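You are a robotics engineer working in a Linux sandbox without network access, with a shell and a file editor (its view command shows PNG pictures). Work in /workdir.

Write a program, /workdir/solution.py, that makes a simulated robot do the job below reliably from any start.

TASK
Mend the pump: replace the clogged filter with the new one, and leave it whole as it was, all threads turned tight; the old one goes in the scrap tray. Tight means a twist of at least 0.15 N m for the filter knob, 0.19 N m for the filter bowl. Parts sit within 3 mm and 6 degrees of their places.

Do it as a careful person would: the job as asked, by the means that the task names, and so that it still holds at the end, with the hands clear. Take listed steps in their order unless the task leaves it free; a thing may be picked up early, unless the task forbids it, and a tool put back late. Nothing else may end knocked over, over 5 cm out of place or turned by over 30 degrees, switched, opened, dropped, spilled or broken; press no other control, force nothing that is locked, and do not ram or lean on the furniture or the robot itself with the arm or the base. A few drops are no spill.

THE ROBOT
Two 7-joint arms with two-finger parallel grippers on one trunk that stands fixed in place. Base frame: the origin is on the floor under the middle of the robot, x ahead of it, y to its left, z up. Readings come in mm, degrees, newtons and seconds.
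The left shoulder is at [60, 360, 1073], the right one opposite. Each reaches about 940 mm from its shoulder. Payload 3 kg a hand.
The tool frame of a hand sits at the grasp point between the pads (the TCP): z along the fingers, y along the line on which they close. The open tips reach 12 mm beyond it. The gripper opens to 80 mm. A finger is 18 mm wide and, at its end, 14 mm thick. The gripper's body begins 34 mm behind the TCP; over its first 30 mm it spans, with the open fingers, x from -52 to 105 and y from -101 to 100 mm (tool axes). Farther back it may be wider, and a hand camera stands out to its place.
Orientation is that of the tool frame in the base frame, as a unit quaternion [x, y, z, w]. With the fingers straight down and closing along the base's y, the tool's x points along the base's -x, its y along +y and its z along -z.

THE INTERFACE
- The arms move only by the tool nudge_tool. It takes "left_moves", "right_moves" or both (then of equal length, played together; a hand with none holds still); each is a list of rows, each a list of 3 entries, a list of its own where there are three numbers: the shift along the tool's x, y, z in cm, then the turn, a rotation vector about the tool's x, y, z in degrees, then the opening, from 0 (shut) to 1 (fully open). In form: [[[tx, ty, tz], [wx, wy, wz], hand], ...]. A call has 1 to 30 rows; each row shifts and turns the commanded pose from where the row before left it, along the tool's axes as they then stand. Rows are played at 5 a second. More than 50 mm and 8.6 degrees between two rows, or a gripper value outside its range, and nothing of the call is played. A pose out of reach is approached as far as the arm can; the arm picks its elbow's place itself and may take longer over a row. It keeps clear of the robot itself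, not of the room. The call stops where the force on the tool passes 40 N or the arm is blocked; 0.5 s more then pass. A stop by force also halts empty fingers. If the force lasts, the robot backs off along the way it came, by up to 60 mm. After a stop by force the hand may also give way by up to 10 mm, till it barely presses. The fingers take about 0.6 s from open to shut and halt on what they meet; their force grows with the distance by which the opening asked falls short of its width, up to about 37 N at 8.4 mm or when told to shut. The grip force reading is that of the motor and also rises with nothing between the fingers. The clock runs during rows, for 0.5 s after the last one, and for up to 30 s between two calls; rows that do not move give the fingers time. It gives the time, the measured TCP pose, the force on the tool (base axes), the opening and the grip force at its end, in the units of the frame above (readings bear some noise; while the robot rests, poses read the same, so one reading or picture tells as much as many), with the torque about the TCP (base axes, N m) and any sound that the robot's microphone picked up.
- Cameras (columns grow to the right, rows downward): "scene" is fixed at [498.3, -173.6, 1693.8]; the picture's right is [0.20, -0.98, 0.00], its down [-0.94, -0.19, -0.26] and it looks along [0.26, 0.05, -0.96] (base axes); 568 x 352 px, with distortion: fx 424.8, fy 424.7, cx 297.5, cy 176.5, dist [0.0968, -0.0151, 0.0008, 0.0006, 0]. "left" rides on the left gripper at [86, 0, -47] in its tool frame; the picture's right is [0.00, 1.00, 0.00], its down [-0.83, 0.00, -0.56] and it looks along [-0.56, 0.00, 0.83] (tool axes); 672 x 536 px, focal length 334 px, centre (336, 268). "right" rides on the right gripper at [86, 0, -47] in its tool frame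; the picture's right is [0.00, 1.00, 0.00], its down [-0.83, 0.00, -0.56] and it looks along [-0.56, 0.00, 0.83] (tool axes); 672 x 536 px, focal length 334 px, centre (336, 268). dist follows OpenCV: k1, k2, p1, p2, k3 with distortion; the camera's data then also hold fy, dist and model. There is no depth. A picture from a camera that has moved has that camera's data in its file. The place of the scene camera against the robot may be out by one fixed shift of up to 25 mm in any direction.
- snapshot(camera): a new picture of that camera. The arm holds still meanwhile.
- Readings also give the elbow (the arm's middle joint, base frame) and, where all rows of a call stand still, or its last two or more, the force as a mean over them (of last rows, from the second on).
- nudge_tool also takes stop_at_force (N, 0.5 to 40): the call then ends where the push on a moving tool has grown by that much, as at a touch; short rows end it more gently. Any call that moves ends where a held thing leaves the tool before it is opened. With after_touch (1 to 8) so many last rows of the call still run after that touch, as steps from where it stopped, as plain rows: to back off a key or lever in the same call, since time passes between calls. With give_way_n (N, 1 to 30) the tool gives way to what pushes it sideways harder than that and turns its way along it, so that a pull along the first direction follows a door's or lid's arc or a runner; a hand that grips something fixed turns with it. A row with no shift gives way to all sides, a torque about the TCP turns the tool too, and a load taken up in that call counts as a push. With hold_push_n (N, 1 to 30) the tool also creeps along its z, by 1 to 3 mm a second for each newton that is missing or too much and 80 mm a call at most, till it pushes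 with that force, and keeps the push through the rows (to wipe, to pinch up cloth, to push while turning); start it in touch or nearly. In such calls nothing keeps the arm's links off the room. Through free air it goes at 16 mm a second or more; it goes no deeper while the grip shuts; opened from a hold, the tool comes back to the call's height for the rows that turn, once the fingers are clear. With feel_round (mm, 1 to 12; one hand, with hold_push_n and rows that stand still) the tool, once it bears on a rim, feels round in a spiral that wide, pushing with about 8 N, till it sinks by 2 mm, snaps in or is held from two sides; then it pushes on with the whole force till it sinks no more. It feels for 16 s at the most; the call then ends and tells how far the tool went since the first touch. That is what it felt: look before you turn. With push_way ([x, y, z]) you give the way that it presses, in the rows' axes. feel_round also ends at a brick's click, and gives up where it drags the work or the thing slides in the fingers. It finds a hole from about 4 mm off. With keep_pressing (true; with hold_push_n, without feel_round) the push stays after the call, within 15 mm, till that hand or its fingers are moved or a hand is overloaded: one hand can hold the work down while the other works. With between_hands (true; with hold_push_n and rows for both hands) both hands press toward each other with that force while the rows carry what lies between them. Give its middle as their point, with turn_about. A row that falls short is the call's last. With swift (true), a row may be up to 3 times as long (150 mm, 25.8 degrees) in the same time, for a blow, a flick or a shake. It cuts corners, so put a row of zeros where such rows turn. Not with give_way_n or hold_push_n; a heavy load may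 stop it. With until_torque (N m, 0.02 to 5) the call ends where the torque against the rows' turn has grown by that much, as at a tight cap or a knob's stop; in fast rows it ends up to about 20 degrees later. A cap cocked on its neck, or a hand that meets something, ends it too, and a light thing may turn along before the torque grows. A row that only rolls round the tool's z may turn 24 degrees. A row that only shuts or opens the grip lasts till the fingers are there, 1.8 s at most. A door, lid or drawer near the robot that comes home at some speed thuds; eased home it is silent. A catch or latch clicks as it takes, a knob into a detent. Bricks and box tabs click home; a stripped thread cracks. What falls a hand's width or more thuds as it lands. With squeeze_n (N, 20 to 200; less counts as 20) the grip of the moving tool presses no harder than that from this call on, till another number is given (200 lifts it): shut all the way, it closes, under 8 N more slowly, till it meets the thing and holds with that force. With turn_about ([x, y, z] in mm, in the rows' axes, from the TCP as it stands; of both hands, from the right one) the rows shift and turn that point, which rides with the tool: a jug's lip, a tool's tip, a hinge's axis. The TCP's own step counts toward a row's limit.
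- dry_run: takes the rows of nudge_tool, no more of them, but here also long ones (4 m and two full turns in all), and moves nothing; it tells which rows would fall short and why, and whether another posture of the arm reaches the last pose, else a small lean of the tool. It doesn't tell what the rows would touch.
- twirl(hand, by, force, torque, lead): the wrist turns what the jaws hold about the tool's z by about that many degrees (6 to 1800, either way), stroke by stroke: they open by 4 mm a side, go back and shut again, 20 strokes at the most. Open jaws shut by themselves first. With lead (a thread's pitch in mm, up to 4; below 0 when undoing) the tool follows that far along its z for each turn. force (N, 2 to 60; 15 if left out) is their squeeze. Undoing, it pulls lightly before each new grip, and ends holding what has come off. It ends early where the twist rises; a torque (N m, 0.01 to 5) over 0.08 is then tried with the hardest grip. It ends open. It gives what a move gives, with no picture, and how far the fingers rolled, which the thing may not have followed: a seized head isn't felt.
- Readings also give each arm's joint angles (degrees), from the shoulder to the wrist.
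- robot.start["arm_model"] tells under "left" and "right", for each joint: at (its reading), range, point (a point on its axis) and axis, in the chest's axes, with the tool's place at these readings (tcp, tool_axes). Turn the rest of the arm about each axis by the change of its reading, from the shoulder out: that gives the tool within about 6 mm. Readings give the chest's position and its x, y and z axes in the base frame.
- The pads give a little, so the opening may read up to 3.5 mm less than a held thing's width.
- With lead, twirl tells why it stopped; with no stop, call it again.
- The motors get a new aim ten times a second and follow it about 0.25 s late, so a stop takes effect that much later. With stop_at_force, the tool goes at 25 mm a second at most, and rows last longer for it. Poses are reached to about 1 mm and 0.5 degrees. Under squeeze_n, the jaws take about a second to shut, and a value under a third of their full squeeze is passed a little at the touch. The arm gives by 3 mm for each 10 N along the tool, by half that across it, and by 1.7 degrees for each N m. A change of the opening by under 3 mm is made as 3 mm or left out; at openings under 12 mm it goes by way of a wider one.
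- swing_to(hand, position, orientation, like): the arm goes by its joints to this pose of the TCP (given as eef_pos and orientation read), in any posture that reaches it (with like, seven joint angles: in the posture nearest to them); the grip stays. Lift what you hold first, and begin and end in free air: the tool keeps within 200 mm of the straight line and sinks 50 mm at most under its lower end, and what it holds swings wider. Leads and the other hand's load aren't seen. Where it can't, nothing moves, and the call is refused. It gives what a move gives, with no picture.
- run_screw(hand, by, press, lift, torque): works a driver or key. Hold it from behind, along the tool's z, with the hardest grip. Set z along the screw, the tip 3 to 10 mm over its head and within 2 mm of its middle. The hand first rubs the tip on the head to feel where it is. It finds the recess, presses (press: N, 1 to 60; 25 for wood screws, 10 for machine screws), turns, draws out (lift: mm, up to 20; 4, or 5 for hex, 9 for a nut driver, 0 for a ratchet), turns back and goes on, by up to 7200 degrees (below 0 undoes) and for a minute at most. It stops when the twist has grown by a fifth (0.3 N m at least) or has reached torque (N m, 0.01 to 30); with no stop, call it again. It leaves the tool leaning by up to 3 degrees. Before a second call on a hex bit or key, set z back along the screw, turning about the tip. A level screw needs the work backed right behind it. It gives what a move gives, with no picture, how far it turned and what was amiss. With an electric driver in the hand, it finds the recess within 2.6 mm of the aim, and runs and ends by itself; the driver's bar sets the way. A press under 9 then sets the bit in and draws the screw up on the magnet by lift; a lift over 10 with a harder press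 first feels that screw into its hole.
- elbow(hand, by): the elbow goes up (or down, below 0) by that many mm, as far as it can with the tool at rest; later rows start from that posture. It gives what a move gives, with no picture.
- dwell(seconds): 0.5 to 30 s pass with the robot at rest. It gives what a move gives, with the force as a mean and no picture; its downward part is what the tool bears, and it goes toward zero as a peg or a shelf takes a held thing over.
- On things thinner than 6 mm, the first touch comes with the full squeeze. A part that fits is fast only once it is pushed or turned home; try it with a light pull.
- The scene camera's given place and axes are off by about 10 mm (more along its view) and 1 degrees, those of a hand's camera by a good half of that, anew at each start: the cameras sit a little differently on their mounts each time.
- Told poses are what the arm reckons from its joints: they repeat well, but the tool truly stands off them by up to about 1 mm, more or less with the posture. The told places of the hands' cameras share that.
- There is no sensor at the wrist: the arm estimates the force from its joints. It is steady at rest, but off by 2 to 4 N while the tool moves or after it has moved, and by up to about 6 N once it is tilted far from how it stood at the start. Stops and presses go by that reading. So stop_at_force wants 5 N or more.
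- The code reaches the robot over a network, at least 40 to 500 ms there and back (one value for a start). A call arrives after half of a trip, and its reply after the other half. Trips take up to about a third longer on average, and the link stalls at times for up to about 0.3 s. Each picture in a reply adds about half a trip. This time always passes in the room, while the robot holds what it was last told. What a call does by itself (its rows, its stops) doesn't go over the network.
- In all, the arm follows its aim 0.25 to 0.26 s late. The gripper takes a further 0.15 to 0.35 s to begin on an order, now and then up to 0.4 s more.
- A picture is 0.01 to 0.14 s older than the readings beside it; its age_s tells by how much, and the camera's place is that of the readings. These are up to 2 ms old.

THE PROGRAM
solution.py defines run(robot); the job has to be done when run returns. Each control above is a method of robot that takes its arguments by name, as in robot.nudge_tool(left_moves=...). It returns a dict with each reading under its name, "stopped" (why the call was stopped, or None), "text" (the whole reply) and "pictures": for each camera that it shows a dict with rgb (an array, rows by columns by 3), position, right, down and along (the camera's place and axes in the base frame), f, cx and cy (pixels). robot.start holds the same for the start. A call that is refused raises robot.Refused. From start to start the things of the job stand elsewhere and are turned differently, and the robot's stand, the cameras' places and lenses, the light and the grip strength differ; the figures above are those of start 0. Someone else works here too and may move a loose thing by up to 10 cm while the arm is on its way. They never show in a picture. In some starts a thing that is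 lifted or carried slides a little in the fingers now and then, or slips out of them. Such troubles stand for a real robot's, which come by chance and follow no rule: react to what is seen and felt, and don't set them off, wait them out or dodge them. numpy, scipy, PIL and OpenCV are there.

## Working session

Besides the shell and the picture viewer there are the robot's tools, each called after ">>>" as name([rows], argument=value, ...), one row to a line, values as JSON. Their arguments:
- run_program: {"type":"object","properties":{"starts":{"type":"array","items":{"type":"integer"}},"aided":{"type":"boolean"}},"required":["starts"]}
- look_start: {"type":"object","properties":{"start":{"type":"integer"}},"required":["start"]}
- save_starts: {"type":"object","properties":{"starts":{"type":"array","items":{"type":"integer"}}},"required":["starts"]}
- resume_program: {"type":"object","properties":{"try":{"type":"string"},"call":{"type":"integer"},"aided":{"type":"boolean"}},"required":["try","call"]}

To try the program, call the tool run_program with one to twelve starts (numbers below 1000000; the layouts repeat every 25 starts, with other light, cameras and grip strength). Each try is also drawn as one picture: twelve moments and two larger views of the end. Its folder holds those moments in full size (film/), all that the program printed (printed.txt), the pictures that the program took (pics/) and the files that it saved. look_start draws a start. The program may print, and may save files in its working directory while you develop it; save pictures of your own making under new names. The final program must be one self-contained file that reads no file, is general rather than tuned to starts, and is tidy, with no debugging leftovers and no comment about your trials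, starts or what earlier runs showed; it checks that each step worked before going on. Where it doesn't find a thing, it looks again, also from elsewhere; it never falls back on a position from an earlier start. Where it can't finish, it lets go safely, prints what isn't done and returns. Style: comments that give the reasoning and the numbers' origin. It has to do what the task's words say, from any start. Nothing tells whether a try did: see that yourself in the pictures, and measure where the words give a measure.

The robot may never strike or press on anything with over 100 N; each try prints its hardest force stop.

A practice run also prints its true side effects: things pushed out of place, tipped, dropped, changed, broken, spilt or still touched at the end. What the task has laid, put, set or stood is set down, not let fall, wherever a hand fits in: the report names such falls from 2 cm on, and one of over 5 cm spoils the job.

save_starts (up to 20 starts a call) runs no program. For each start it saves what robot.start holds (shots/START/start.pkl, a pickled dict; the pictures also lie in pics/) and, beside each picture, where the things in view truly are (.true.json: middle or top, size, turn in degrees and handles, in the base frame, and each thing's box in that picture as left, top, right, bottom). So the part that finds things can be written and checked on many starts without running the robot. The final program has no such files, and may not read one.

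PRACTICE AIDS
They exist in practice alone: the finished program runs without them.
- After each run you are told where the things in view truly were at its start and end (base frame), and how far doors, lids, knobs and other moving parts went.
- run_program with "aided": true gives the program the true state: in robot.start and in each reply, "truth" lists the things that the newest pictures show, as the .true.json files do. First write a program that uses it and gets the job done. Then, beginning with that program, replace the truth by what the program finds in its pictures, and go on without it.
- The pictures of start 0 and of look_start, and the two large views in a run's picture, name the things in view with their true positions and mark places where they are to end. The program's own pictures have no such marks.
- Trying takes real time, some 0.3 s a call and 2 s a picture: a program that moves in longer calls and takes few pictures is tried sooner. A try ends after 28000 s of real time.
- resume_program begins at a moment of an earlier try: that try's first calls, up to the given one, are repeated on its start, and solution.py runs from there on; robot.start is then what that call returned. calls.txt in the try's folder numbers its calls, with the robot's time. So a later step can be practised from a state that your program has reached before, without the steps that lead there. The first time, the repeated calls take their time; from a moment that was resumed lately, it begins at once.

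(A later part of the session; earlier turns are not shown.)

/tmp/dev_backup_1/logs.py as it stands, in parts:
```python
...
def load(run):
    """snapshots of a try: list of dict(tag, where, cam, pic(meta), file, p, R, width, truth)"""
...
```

```bash
cd /workdir; python3 dev/trace.py runs/023_start24 0 1000 -f | sed 's/nudge //' | grep -E 'snaps (visit|line)|twirl twirl|roll' | sed -E 's/ N\[[^]]*\]//; s/O\[[^]]*\]//; s/<take_off//; s/<put_on//' | cut -c1-200
```

```text
27 snaps visit_stem<find foot=[ 795.5 -166.4  740.1] P[810,-133,802]y-114 K[795,-166,861] B[795,-166,844] 
29 snaps visit_stem<straddle<unscrew foot=[ 795.4 -166.2  740.1] P[810,-133,802]y-114 K[795,-166,861] B[795,-166,844] 
35 roll<unscrew t=73 p=[ 794.5 -166.3  863.8] y=40 l=0 w=54.8 F=[0.3 1.7 0.7] Tz=-0.09
36 twirl twirl<unscrew t=149 p=[ 794.3 -166.3  871.3] y=64 l=0 w=69.9 F=[ 0.4 -0.7  0.8] Tz=-0.16
40 snaps visit_stem<straddle<unscrew foot=[ 795.2 -166.2  740.1] P[806,-135,802]y-112 K[793,-168,861] B[793,-168,850] 
53 snaps visit_stem<straddle<unscrew foot=[ 793.4 -168.2  740.1] P[806,-135,802]y-112 K[793,-168,861] B[793,-168,850] 
58 twirl twirl<unscrew t=197 p=[ 800.3 -162.6  877.6] y=-140 l=1 w=53.9 F=[-0.7 -1.  -0.2] Tz=-0.23 STOP it has come off its thread and is still held
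73 snaps visit_stem<find foot=[ 793.3 -168.3  740.1] P[789,-129,802]y-80 K[796,-165,861] B[689,-101,777] 
75 snaps visit_stem<straddle<unscrew foot=[ 795.7 -164.9  740.1] P[789,-129,802]y-80 K[796,-165,861] B[689,-101,777] 
80 roll<unscrew t=235 p=[ 796.  -164.3  869.7] y=40 l=0 w=26.7 F=[-0.3  3.6  0.7] Tz=-0.17
81 twirl twirl<unscrew t=301 p=[ 795.6 -164.9  872.7] y=-140 l=1 w=42.3 F=[ 0.1  0.9 -0.3] Tz=-0.1
85 snaps visit_stem<straddle<unscrew foot=[ 795.8 -165.2  740.1] P[789,-130,802]y-80 K[796,-165,864] B[689,-101,777] 
90 twirl twirl<unscrew t=384 p=[ 795.3 -164.8  874.1] y=-140 l=1 w=41.2 F=[-0.7 -0.2 -0.5] Tz=-0.06
94 snaps visit_stem<straddle<unscrew foot=[ 795.7 -165.1  740.1] P[789,-130,802]y-80 K[796,-165,867] B[689,-101,777] 
100 twirl twirl<unscrew t=424 p=[ 795.7 -164.6  880.4] y=-140 l=0 w=26.4 F=[-0.7 -0.3 -0.6] Tz=-0.17 STOP it has come off its thread and is still held
115 snaps visit_stem<find<scrap foot=[ 795.4 -165.4  740.1] P[789,-130,802]y-80 K[669,-340,747] B[689,-101,777] 
117 snaps visit_stem<straddle<scrap foot=[ 795.4 -165.3  740.1] P[789,-130,802]y-80 K[669,-340,747] B[689,-101,777] 
150 snaps line_up<lower_onto_stem foot=[ 795.4 -165.4  740.1] P[789,-130,802]y-80 K[669,-340,747] B[689,-101,777] 
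158 snaps visit_stem foot=[ 795.6 -165.4  740.1] P[789,-130,802]y-80 K[669,-340,747] B[689,-101,777] 
171 snaps line_up<lower_onto_stem foot=[ 795.6 -165.2  740.1] P[789,-130,802]y-80 K[795,-166,890] B[689,-101,777] 
179 snaps visit_stem<straddle<screw_home foot=[ 795.5 -165.3  740.1] P[789,-130,802]y-80 K[795,-165,867] B[689,-101,777] 
184 twirl twirl<screw_home t=621 p=[ 795. -165.  872.] y=-100 l=0 w=41.2 F=[-1.3 -0.2 -0.2] Tz=-0.06
196 snaps visit_stem<straddle<screw_home foot=[ 795.2 -165.7  740.1] P[789,-130,802]y-80 K[795,-166,865] B[689,-101,777] 
203 twirl twirl<screw_home t=710 p=[ 795.3 -165.1  870.1] y=-91 l=1 w=42.3 F=[-0.5  0.2 -0.2] Tz=-0.09
215 snaps visit_stem<straddle<screw_home foot=[ 795.2 -165.9  740.1] P[789,-130,802]y-80 K[795,-166,862] B[689,-101,777] 
220 twirl twirl<screw_home t=760 p=[ 795.2 -165.9  868.5] y=66 l=0 w=42.6 F=[ 0.   0.6 -0.4] Tz=-0.19 STOP the twist at the wrist rose to the torque asked for
232 snaps visit_stem<straddle<tighten foot=[ 795.2 -165.9  740.1] P[789,-130,802]y-80 K[795,-166,861] B[689,-101,777] 
238 roll<tighten t=788 p=[ 796.1 -167.4  868.3] y=114 l=0 w=27.0 F=[-0.6 -0.4 -0.5] Tz=-0.12
239 roll<tighten t=789 p=[ 795.7 -166.9  868.4] y=108 l=0 w=26.4 F=[ 0.9  0.3 -0.1] Tz=-0.16
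240 roll<tighten t=790 p=[ 795.6 -166.9  868.4] y=103 l=0 w=26.1 F=[-0.8 -1.5  0.9] Tz=0.04
241 roll<tighten t=792 p=[ 795.4 -166.8  868.4] y=97 l=0 w=26.1 F=[-2.  -1.1 -0.3] Tz=0.14
242 roll<tighten t=793 p=[ 795.4 -167.   868.4] y=91 l=0 w=26.1 F=[-4.5 -1.5  0.7] Tz=0.13
243 roll<tighten t=794 p=[ 795.2 -167.1  868.3] y=85 l=0 w=26.1 F=[-3.4 -1.2 -0.1] Tz=0.15
244 roll<tighten t=795 p=[ 794.7 -167.1  868.5] y=79 l=0 w=26.1 F=[-3.7 -0.4  0.1] Tz=0.15
245 roll<tighten t=796 p=[ 794.5 -166.7  868.5] y=73 l=0 w=26.7 F=[-4.7 -1.   1.2] Tz=0.19
246 roll<tighten t=798 p=[ 795.2 -166.1  868.4] y=67 l=0 w=27.0 F=[-4.4 -0.7  1.1] Tz=0.14
247 roll<tighten t=799 p=[ 795.  -166.4  868.4] y=61 l=0 w=27.0 F=[-6.   0.7 -0.4] Tz=0.05
248 roll<tighten t=800 p=[ 795.  -166.1  868.3] y=55 l=0 w=26.7 F=[-3.2  1.7 -0.2] Tz=-0.12
249 roll<tighten t=801 p=[ 795.3 -165.7  868.4] y=49 l=0 w=26.1 F=[-0.1  2.5  0.4] Tz=-0.11
250 roll<tighten t=802 p=[ 795.3 -165.8  868.4] y=43 l=0 w=26.1 F=[-3.3  1.7  0.7] Tz=0.28
251 roll<tighten t=803 p=[ 795.  -166.   868.4] y=37 l=0 w=26.7 F=[-3.5  2.3  0. ] Tz=0.06
252 roll<tighten t=804 p=[ 795.1 -165.9  868.4] y=31 l=0 w=27.0 F=[-1.1  1.9  0.5] Tz=0.04
253 roll<tighten t=806 p=[ 795.2 -165.9  868.3] y=25 l=0 w=27.0 F=[-1.5  3.5  0.3] Tz=-0.02
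254 roll<tighten t=807 p=[ 795.2 -165.8  868.4] y=18 l=0 w=26.7 F=[-2.4  1.9 -0.5] Tz=-0.03
255 roll<tighten t=808 p=[ 795.7 -165.8  868.4] y=12 l=0 w=26.1 F=[-0.1  3.4  0.1] Tz=-0.19
256 roll<tighten t=809 p=[ 795.3 -165.9  868.4] y=7 l=0 w=26.1 F=[-1.3  2.9  0.9] Tz=0.12
257 roll<tighten t=810 p=[ 795.4 -165.8  868.3] y=1 l=0 w=26.7 F=[-1.5  3.6  0.5] Tz=0.34
258 roll<tighten t=812 p=[ 795.4 -165.9  868.3] y=-5 l=0 w=27.0 F=[-0.6  3.8  0.5] Tz=0.24
259 roll<tighten t=813 p=[ 795.5 -166.   868.4] y=-11 l=0 w=27.0 F=[-0.3  3.7 -0.2] Tz=0.08
260 roll<tighten t=814 p=[ 795.9 -165.9  868.5] y=-17 l=0 w=26.7 F=[-1.1  2.6 -0.5] Tz=0.0
261 roll<tighten t=815 p=[ 796.2 -166.1  868.5] y=-24 l=0 w=26.1 F=[2.9 5.2 0. ] Tz=-0.19
262 roll<tighten t=816 p=[ 796.2 -166.1  868.6] y=-29 l=0 w=26.1 F=[ 1.2  2.4 -0.8] Tz=0.24
263 roll<tighten t=817 p=[ 796.  -166.2  868.7] y=-35 l=0 w=26.4 F=[2.4 2.6 0.4] Tz=0.24
264 roll<tighten t=819 p=[ 796.4 -166.6  868.7] y=-41 l=0 w=27.0 F=[2.9 1.  0.2] Tz=0.01
265 roll<tighten t=820 p=[ 796.4 -166.8  868.7] y=-47 l=0 w=27.0 F=[-0.6 -0.2 -0.6] Tz=0.05
271 snaps visit_stem<find foot=[ 795.7 -166.4  740.1] P[789,-131,802]y-80 K[795,-166,861] B[689,-101,777] 
273 snaps visit_stem<straddle<screw_home foot=[ 795.4 -166.1  740.1] P[789,-131,802]y-80 K[795,-166,861] B[689,-101,777] 
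278 twirl twirl<screw_home t=850 p=[ 795.1 -166.   867.8] y=-2 l=0 w=42.3 F=[0.1 0.3 0.4] Tz=-0.23 STOP the twist at the wrist rose to the torque asked for
290 snaps visit_stem<straddle<tighten foot=[ 795.2 -166.2  740.1] P[789,-131,802]y-80 K[795,-166,861] B[689,-101,777] 
295 roll<tighten t=877 p=[ 795.3 -166.1  868.3] y=115 l=0 w=26.1 F=[-0.1  0.5  0.2] Tz=0.25
296 roll<tighten t=878 p=[ 795.2 -165.5  868.3] y=109 l=0 w=26.4 F=[-4.2 -0.4  0.8] Tz=0.34
297 roll<tighten t=879 p=[ 795.3 -166.   868.4] y=103 l=0 w=27.0 F=[ 0.6 -0.5  0. ] Tz=0.19
298 roll<tighten t=880 p=[ 795.2 -165.7  868.4] y=97 l=0 w=27.0 F=[ 0.5 -0.3 -0.1] Tz=0.18
299 roll<tighten t=882 p=[ 795.2 -165.9  868.4] y=90 l=0 w=27.0 F=[ 0.5 -0.1 -0.2] Tz=-0.05
300 roll<tighten t=883 p=[ 795.2 -165.9  868.4] y=84 l=0 w=26.4 F=[-0.2 -0.2  0.3] Tz=-0.23
301 roll<tighten t=884 p=[ 795.2 -165.4  868.3] y=79 l=0 w=26.1 F=[-0.3 -0.2  0.8] Tz=0.08
302 roll<tighten t=885 p=[ 795.3 -165.5  868.3] y=73 l=0 w=26.4 F=[1.5 1.7 0.1] Tz=0.19
303 roll<tighten t=886 p=[ 795.  -166.3  868.6] y=67 l=0 w=27.0 F=[-4.3  1.8 -0.1] Tz=0.09
304 roll<tighten t=888 p=[ 795.1 -166.   868.5] y=61 l=0 w=27.0 F=[-4.7 -0.7  0.5] Tz=-0.04
305 roll<tighten t=889 p=[ 795.2 -165.8  868.5] y=55 l=0 w=27.0 F=[-2.2  0.   0.4] Tz=-0.18
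306 roll<tighten t=890 p=[ 795.1 -165.8  868.5] y=49 l=0 w=26.4 F=[-6.4 -0.3  0.4] Tz=-0.16
307 roll<tighten t=891 p=[ 795.4 -165.7  868.5] y=43 l=0 w=26.1 F=[-2.1  0.1  0. ] Tz=0.17
308 roll<tighten t=892 p=[ 795.5 -165.7  868.4] y=37 l=0 w=26.4 F=[-0.8  0.3 -0.7] Tz=0.34
309 roll<tighten t=893 p=[ 795.6 -165.6  868.5] y=31 l=0 w=27.0 F=[-0.1 -0.6  0.9] Tz=0.16
310 roll<tighten t=895 p=[ 795.6 -165.6  868.4] y=25 l=0 w=27.0 F=[ 0.7 -0.2  0.1] Tz=0.07
311 roll<tighten t=896 p=[ 795.6 -165.7  868.4] y=19 l=0 w=27.0 F=[-0.7  0.2 -0.2] Tz=-0.09
312 roll<tighten t=897 p=[ 795.6 -165.7  868.4] y=12 l=0 w=26.4 F=[-0.3  0.3  0.2] Tz=0.01
313 roll<tighten t=898 p=[ 795.7 -165.7  868.5] y=7 l=0 w=26.1 F=[-1.4  0.  -0.8] Tz=0.15
314 roll<tighten t=899 p=[ 795.7 -165.8  868.5] y=1 l=0 w=26.4 F=[-0.9 -0.7  1. ] Tz=0.36
315 roll<tighten t=900 p=[ 795.8 -165.8  868.5] y=-5 l=0 w=26.7 F=[-0.7  0.   0.1] Tz=0.04
316 roll<tighten t=902 p=[ 795.8 -165.9  868.5] y=-11 l=0 w=27.0 F=[-1.4 -0.3 -0.6] Tz=0.0
317 roll<tighten t=903 p=[ 795.7 -166.   868.4] y=-17 l=0 w=27.0 F=[ 0.3  0.2 -0.1] Tz=-0.03
318 roll<tighten t=904 p=[ 795.6 -166.   868.5] y=-24 l=0 w=26.7 F=[ 0.   0.2 -0.4] Tz=-0.03
319 roll<tighten t=905 p=[ 795.8 -166.1  868.5] y=-29 l=0 w=26.1 F=[ 0.   0.5 -0.6] Tz=-0.13
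320 roll<tighten t=906 p=[ 795.6 -166.1  868.5] y=-35 l=0 w=26.1 F=[ 0.3 -0.8 -0.5] Tz=0.31
321 roll<tighten t=907 p=[ 795.7 -166.2  868.5] y=-41 l=0 w=26.7 F=[-1.2  0.1 -1.1] Tz=0.09
322 roll<tighten t=908 p=[ 795.6 -166.2  868.5] y=-47 l=0 w=27.0 F=[1.  0.5 0.5] Tz=0.05
326 snaps visit_stem foot=[ 795.6 -166.3  740.1] P[789,-131,802]y-80 K[795,-166,861] B[689,-101,777] 
339 snaps line_up<lower_onto_stem foot=[ 795.4 -166.4  740.1] P[789,-131,802]y-80 K[795,-166,861] B[795,-167,919]t1 
345 snaps visit_stem<straddle<screw_home foot=[ 795.5 -166.3  740.1] P[789,-131,802]y-80 K[795,-166,861] B[795,-166,850] 
350 twirl twirl<screw_home t=1010 p=[ 795.  -166.3  862.9] y=69 l=1 w=69.0 F=[-0.5 -0.1  0.1] Tz=-0.32 STOP the twist at the wrist rose to the torque asked for
362 snaps visit_stem<straddle<tighten foot=[ 795.2 -166.4  740.1] P[789,-131,802]y-80 K[795,-166,861] B[795,-166,844] 
367 roll<tighten t=1039 p=[ 795.3 -166.5  864.1] y=118 l=0 w=54.2 F=[ 1.2  0.1 -0.2] Tz=0.22
368 roll<tighten t=1040 p=[ 795.3 -166.5  864. ] y=115 l=0 w=54.2 F=[0.9 0.4 0.4] Tz=0.17
369 roll<tighten t=1041 p=[ 795.2 -166.5  864. ] y=113 l=0 w=54.2 F=[-0.3  0.6 -0.2] Tz=0.21
370 roll<tighten t=1042 p=[ 795.2 -166.5  864. ] y=111 l=0 w=54.2 F=[-0.1  0.7 -0.3] Tz=0.22
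371 roll<tighten t=1043 p=[ 795.2 -166.5  864. ] y=108 l=0 w=54.2 F=[ 0.5  0.1 -0.6] Tz=0.2
372 roll<tighten t=1044 p=[ 794.8 -166.5  864. ] y=107 l=0 w=54.2 F=[-0.3 -1.4 -0.8] Tz=0.75
376 snaps visit_stem foot=[ 795.5 -166.4  740.1] P[790,-130,802]y-82 K[795,-166,861] B[795,-166,844] 
```

```bash
cd /workdir; python3 - <<'EOF'
import pickle,glob,numpy as np
for run in sorted(glob.glob('runs/02[13]_start*')):
    log=pickle.load(open(run+'/log.pkl','rb'))
    yaws=[];tw={}
    for n,kw,rep in log:
        for t in rep.get('truth') or []:
            if t['name'].startswith('vac') and (not yaws or abs(yaws[-1][0]-t['yaw'])>1.5): yaws.append((int(t['yaw']),kw.get('_tag','')[-28:]))
        if 'roll<tighten' in kw.get('_tag',''): tw.setdefault(kw['_job']['part'],[]).append(rep['right_torque'][2])
    gf=max(rep.get('right_grasp_force',0) for n,kw,rep in log)
    print(run[5:],'grip',gf,yaws); print('     ',{k:v[:12] for k,v in tw.items()})
EOF
```

```text
021_start1 grip 36.7 [(-106, '')]
      {'knob': [0.32, 0.12, 0.23, 0.28, 0.42], 'bowl': [0.32, 0.28, 0.32, 0.46, 0.38]}
021_start15 grip 29.6 [(-121, '')]
      {'knob': [0.13, 0.18, 0.4, 0.38], 'bowl': [0.42, 0.54, 0.43]}
021_start16 grip 39.5 [(-31, ''), (-33, 'roll<tighten<put_on')]
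      {'knob': [0.18, 0.0, -0.17, 0.19, 0.25, 0.24, 0.3, 0.24, 0.16, 0.14, 0.06, -0.3], 'bowl': [0.19, 0.21, 0.24, 0.3, 0.37, 0.84]}
021_start17 grip 27.3 [(-45, ''), (-42, 'twirl<unscrew<take_off')]
      {}
021_start18 grip 38.5 [(-131, '')]
      {'knob': [0.07, 0.34, 0.4, 0.51], 'bowl': [0.33, 0.23, 0.25, 0.26, 0.93]}
021_start9 grip 31.6 [(-80, ''), (-73, 'twirl<unscrew<take_off'), (-75, 'roll<tighten<put_on')]
      {'knob': [0.4, 0.27, 0.2, 0.04, 0.17, 0.36, 0.44], 'bowl': [0.26, 0.38, 0.34, 0.27, 0.85]}
023_start17 grip 27.6 [(-45, '')]
      {'knob': [0.13, -0.15, 0.2, 0.12, 0.13, 0.31, 0.33, 0.26], 'bowl': [0.43, 0.47, 0.55]}
023_start19 grip 36.9 [(-85, '')]
      {'knob': [0.27, 0.34, 0.55], 'bowl': [0.38, 0.39, 0.41]}
023_start2 grip 31.8 [(-91, '')]
      {'knob': [-0.03, 0.22, 0.31, 0.51], 'bowl': [0.41, 0.44, 0.37]}
023_start20 grip 35.5 [(-101, '')]
      {'knob': [0.4, 0.41, 0.52], 'bowl': [0.28, 0.41, 0.39, 0.51]}
023_start21 grip 29.6 [(-106, ''), (-108, 'roll<tighten<put_on')]
      {'knob': [0.2, 0.16, 0.09, 0.17, 0.05, 0.29, 0.31, 0.44], 'bowl': [0.15, 0.06, 0.1, 0.2, 0.14, 0.59, 0.96]}
023_start22 grip 42.5 [(-115, '')]
      {'knob': [0.52, 0.66], 'bowl': [0.33, 0.41, 0.43]}
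023_start23 grip 32.5 [(-90, '')]
      {'knob': [0.35, 0.38, 0.3], 'bowl': [0.32, 0.29, 0.37, 0.41, 0.4]}
023_start24 grip 33.7 [(-114, ''), (-112, 'twirl<unscrew<take_off'), (-80, 'twirl<unscrew<take_off'), (-82, 'roll<tighten<put_on')]
      {'knob': [-0.12, -0.16, 0.04, 0.14, 0.13, 0.15, 0.15, 0.19, 0.14, 0.05, -0.12, -0.11], 'bowl': [0.22, 0.17, 0.21, 0.22, 0.2, 0.75]}
```

```bash
cd /workdir && ls dev runs && wc -l dev/p*.py && cat dev/p1_head.py && cat dev/p3_arm.py
```

```text
dev:
V.py
a1.py
a2.py
a3.py
b.sh
cal0.py
cal1.py
cal2.py
cal3.py
dbg.py
e1.py
e10.py
e11.py
e2.py
e3.py
e4.py
e5.py
e6.py
e7.py
e8.py
e9.py
ed.py
full.py
lib0.py
log_tail.py
logs.py
mk.sh
mont.py
mounts.pkl
mounts2.pkl
mounts3.pkl
old_vis.py
p1_head.py
p2_vis.py
p3_arm.py
p4_job.py
p_vis.py
pick.py
py
res.py
shapes0.py
show.py
t1.py
t2.py
t3.py
t4.py
t5.py
t6.py
trace.py
vis.py
x_break.py
x_drop.py

runs:
003_start0
004_start0
005_start0
006_start0
007_start0
008_start0
009_start0
010_start0
011_start1
011_start15
011_start3
011_start9
012_start1
012_start26
012_start7
013_start1
013_start9
014_start10
014_start11
014_start12
014_start13
014_start14
014_start2
014_start4
014_start5
014_start6
014_start8
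015_start9
016_start0
017_start0
018_start0
018_start3
019_start0
020_start0
021_start1
021_start15
021_start16
021_start17
021_start18
021_start9
022_start3
023_start17
023_start19
023_start2
023_start20
023_start21
023_start22
023_start23
023_start24
   68 dev/p1_head.py
  325 dev/p2_vis.py
  158 dev/p3_arm.py
  668 dev/p4_job.py
  131 dev/p_vis.py
   11 dev/pick.py
 1361 total
"""Change the filter of the vacuum pump.

Bowl off, knob off, clogged filter into the scrap tray, new filter on, knob on and tight,
bowl on and tight. The right hand does the work and its camera does the seeing.

Every part is round about one axis, so it is found by the outline that a few circles would
show, and its pose is just a middle and an axis. Each step begins by looking where its part
is and ends by checking the result; after a slip, or when a thing was moved, it is run again.

Units are mm, degrees, N and N m, in the base frame unless a comment says otherwise.
"""
from collections import namedtuple
from contextlib import suppress
from itertools import product

import cv2
import numpy as np
from scipy.ndimage import maximum_filter1d
from scipy.optimize import least_squares
from scipy.spatial.transform import Rotation

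UP = np.array([0.0, 0.0, 1.0])

Pose = namedtuple("Pose", "middle axis")
Curve = namedtuple("Curve", "kind radius low high key count")
Thread = namedtuple("Thread", "pitch tight stride")
Part = namedtuple("Part", "name shape mounted_shape radius height seat grip blueness thread")


class Mishap(Exception):
    """Something went other than planned. The step may still work when it is run again."""


# ---------------------------------------------------------------- the things of the job

# A key weighs the step in red, green and blue from outside an edge to inside it.
DARK, PALE, BLUE, ANY = (-1 / 3,) * 3, (1 / 3,) * 3, (-1.0, 0.0, 0.6), (0.0,) * 3
BLACK = (-1 / 8,) * 3  # black on white: only a very strong step counts in full

# The edges that this pump's parts show (see contour), heights counted from a part's middle.
KNOB_BODY = (Curve("low", 13.5, -3.1, 6.1, BLUE, 24), Curve("high", 13.5, -3.1, 6.1, BLUE, 24),
             Curve("side", 13.7, -3.1, 6.1, BLUE, 8), Curve("bore", 3.1, -7.5, 7.2, (0, 0, -1), 12))
FILTER_BODY = (Curve("low", 17.0, -19.7, 19.7, ANY, 24), Curve("high", 17.0, -19.7, 19.7, ANY, 24),
               Curve("side", 16.5, -17.0, 17.0, ANY, 16), Curve("bore", 5.7, -19.7, 19.7, DARK, 16))
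WHITE_CAPS = (Curve("lip", 17.0, -17.0, 17.0, PALE, 16), Curve("low", 17.0, -17.0, 17.0, ANY, 12))
GLASS = (Curve("side", 26.7, -25.4, 30.0, ANY, 20), Curve("high", 26.6, -25.4, 34.0, ANY, 28))
COLLAR = (Curve("low", 27.4, -36.9, -25.6, DARK, 40), Curve("high", 27.5, -36.9, -25.6, DARK, 16),
          Curve("through", 23.8, -36.9, -25.6, PALE, 24))

# seat: height of the middle over the table when the part is in its place on the pump.
# grip: the TCP goes this far above the middle, which keeps the fingertips (12 beyond the TCP)
#       off what lies under the part and the palm (34 behind it) off its top.
# blueness: the range of its colour (see blueness); it alone tells the two filters apart.
# thread: the pitch, the twist that the task calls tight, and the turn between two readings
#       of the twist, which is small for the bowl because it comes home hard.
KNOB = Part("knob", KNOB_BODY, KNOB_BODY, 13.4, 15.0, 121.5, 7.5, (0.25, 3.0), Thread(1.0, 0.15, 6.0))
BOWL = Part("bowl", GLASS + COLLAR, GLASS, 27.3, 75.2, 103.6, 20.0, (-3.0, 3.0), Thread(3.0, 0.19, 2.5))
NEW = Part("new filter", FILTER_BODY + WHITE_CAPS, FILTER_BODY, 16.7, 40.0, 94.0, 10.0, (-0.43, 0.25), None)
OLD = Part("clogged filter", FILTER_BODY, FILTER_BODY, 16.7, 40.0, 94.0, 10.0, (-3.0, -0.43), None)
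THREAD_LENGTH = 6.0  # both threaded parts stand this much higher when they just rest on their threads

# The pump is placed by the foot of its stem: the point of the filter's axis at table height.
FLANGE = (Curve("low", 30.4, 62.1, 67.0, BLACK, 48),)
WHOLE_STEM = FLANGE + tuple(c._replace(low=c.low + KNOB.seat, high=c.high + KNOB.seat) for c in KNOB_BODY)
PUMP_TOP, GAUGE_TOP, STUD_TOP = 60.0, 85.0, 124.0
PUMP_SHORT, PUMP_LONG = 55.0, 126.0  # from the stem to three sides of the case, and to the gauge's end
SCRAP_SIZE, SCRAP_RIM, TRAY_FLOOR = (130.0, 150.0), 28.0, 4.0


# ---------------------------------------------------------------- the arm

FINGERTIP = 12.1  # how far the fingertips reach beyond the TCP
SHOULDER = np.array([60.0, -360.0, 1073.0])
STILL = (0.0, 0.0, 0.0)

# A stance of the hand. yaw turns it about the vertical; at 0 the fingers close along y and the
# camera is on the robot's side. lean then tips it about the closing line, camera side up.
Stance = namedtuple("Stance", "tcp yaw lean")


def facing(yaw, lean):
    return turn(yaw * UP) @ turn([0.0, lean, 0.0]) @ np.diag([-1.0, 1.0, -1.0])


def between(start, goal, share):
    return Stance(*(a + share * (b - a) for a, b in zip(start, goal)))


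def at_height(stance, z):
    return stance._replace(tcp=np.r_[stance.tcp[:2], z])


def shifted(stance, by):
    return stance._replace(tcp=stance.tcp + by)


def hand_boxes(opening):
    """The room that the hand takes, as boxes in the tool frame; mirrored in y, one half is given."""
    pad = opening / 2
    return np.array([[(-10, pad, -12), (10, pad + 18, FINGERTIP)], [(-13, pad, -34), (13, pad + 32, -12)],
                     [(-52, 0, -130), (40, 101, -34)],  # the palm
                     [(40, 0, -90), (105, 25, -34)],  # the camera
                     [(-60, 0, -260), (60, 60, -100)]])  # the wrist


def hand_drop(lean):
    """How far the lowest corner of the hand lies under the TCP."""
    boxes = hand_boxes(80.0)
    down = -UP @ facing(0.0, lean)
    return np.maximum(boxes[:, 0] * down, boxes[:, 1] * down).sum(1).max()


def clearance(stance, boxes, points):
    """The gap between boxes that ride with the tool and the nearest of these points."""
    local = (points - stance.tcp) @ facing(stance.yaw, stance.lean)
    local[:, 1] = abs(local[:, 1])
    return min(np.linalg.norm(np.maximum(0, np.maximum(low - local, local - high)), axis=1).min()
               for low, high in boxes)


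class Arm:
    def __init__(self, robot, side):
        self.robot, self.side, self.reply = robot, side, robot.start
        self.opening = 80.0
        self.mount = np.zeros(6)

    def read(self, name):
        return np.array(self.reply[f"{self.side}_{name}"], float)

    @property
    def tcp(self):
        return self.read("eef_pos")

    @property
    def tool(self):
        return Rotation.from_quat(self.read("orientation")).as_matrix()

    @property
    def width(self):
        return float(self.read("width"))

    @property
    def stance(self):
        """The wrist turns through nearly a full circle, and its last joint tells which way round
        the yaw has to be counted: with the arm ahead, the two add up to about 20."""
        tool = self.tool
        yaw = np.degrees(np.arctan2(-tool[0, 1], tool[1, 1]))
        yaw += 360 * np.round((20 - self.read("joint angles")[6] - yaw) / 360)
        return Stance(self.tcp, yaw, np.degrees(np.arctan2(-tool[:, 2] @ level(yaw), -tool[2, 2])))

    def call(self, control, **arguments):
        """Run a control and give the reason why it stopped early ("" if it did not)."""
        self.reply = getattr(self.robot, control)(**arguments)
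        stopped = self.reply["stopped"] or ""
        if "left the tool" in stopped:
            raise Mishap("it slipped out of the fingers")
        return stopped

    def rows(self, steps):
        return [[(np.array(shift) / 10).tolist(), list(map(float, spin)), self.opening / 80] for shift, spin in steps]

    def play(self, steps, **options):
        """Play (shift in mm, turn) steps, given in the tool's axes, at the present opening."""
        rows = self.rows(steps)
        for first in range(0, len(rows), 30):
            stopped = self.call("nudge_tool", **{f"{self.side}_moves": rows[first:first + 30]}, **options)
            if stopped:
                return stopped
        return ""

    def steps_along(self, way, stride, swing=8.0):
        """Straight legs through some stances. They start from the measured pose, so that errors
        do not add up from move to move."""
        start, tool, steps = self.stance, self.tool, []
        for goal in way:
            shift, spin = goal.tcp - start.tcp, np.hypot(goal.yaw - start.yaw, goal.lean - start.lean)
            count = int(np.ceil(max(np.linalg.norm(shift) / stride, spin / swing, 1)))
            for share in np.arange(1, count + 1) / count:
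                ahead = facing(*between(start, goal, share)[1:])
                steps.append((tool.T @ shift / count, Rotation.from_matrix(tool.T @ ahead).as_rotvec(degrees=True)))
                tool = ahead
            start = goal
        return steps

    def reaches(self, goal):
        rows = self.rows(self.steps_along([goal], 80.0, 25.0))
        return "every row is in reach" in self.robot.dry_run(**{f"{self.side}_moves": rows})["text"]

    def go(self, goal, within=2.5, stride=35.0, via=()):
        """Move through free air. A long move ends up to 2 mm off, which a second one takes out."""
        for way in ([*via, goal], [goal], [goal]):
            if self.play(self.steps_along(way, stride)):
                raise Mishap("the hand met something on its way")
            if np.linalg.norm(self.tcp - goal.tcp) < within:
                return
        if np.linalg.norm(self.tcp - goal.tcp) > max(within, 4):
            raise Mishap("the arm does not get there")

    def feel(self, shift, slack=0.0):
        """Move by that much unless something is in the way, and tell whether something was.
        The force estimate jumps by some newtons in motion, so a stop may be false: it counts
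        if it is within slack of the way's end, where it was expected, or if it comes twice."""
        goal, last = shifted(self.stance, shift), np.inf
        for _ in range(8):
            if not self.play(self.steps_along([goal], 3.5), stop_at_force=7):
                return False
            if np.linalg.norm(self.tcp - last) < 1.0 or np.linalg.norm(self.tcp - goal.tcp) < slack:
                break
            last = self.tcp
            self.play([(self.tool.T @ unit(shift) * -2.0, STILL)])
        return True

    def jaws(self, opening):
        """Open to that many mm, or shut with the hardest grip."""
        self.opening = float(opening)
        self.play([(STILL, STILL)], squeeze_n=200)

    def roll(self, by, stride=4.0):
        """Turn about the tool's axis; above 0 tightens a right-hand thread."""
        count = int(np.ceil(abs(by) / stride))
        self.play([(STILL, (0, 0, by / count))] * count)

    def look(self):
        picture = self.robot.snapshot(camera=self.side)["pictures"][self.side]
        return View(picture, self.mount, self.tcp, self.tool, self.width)
```

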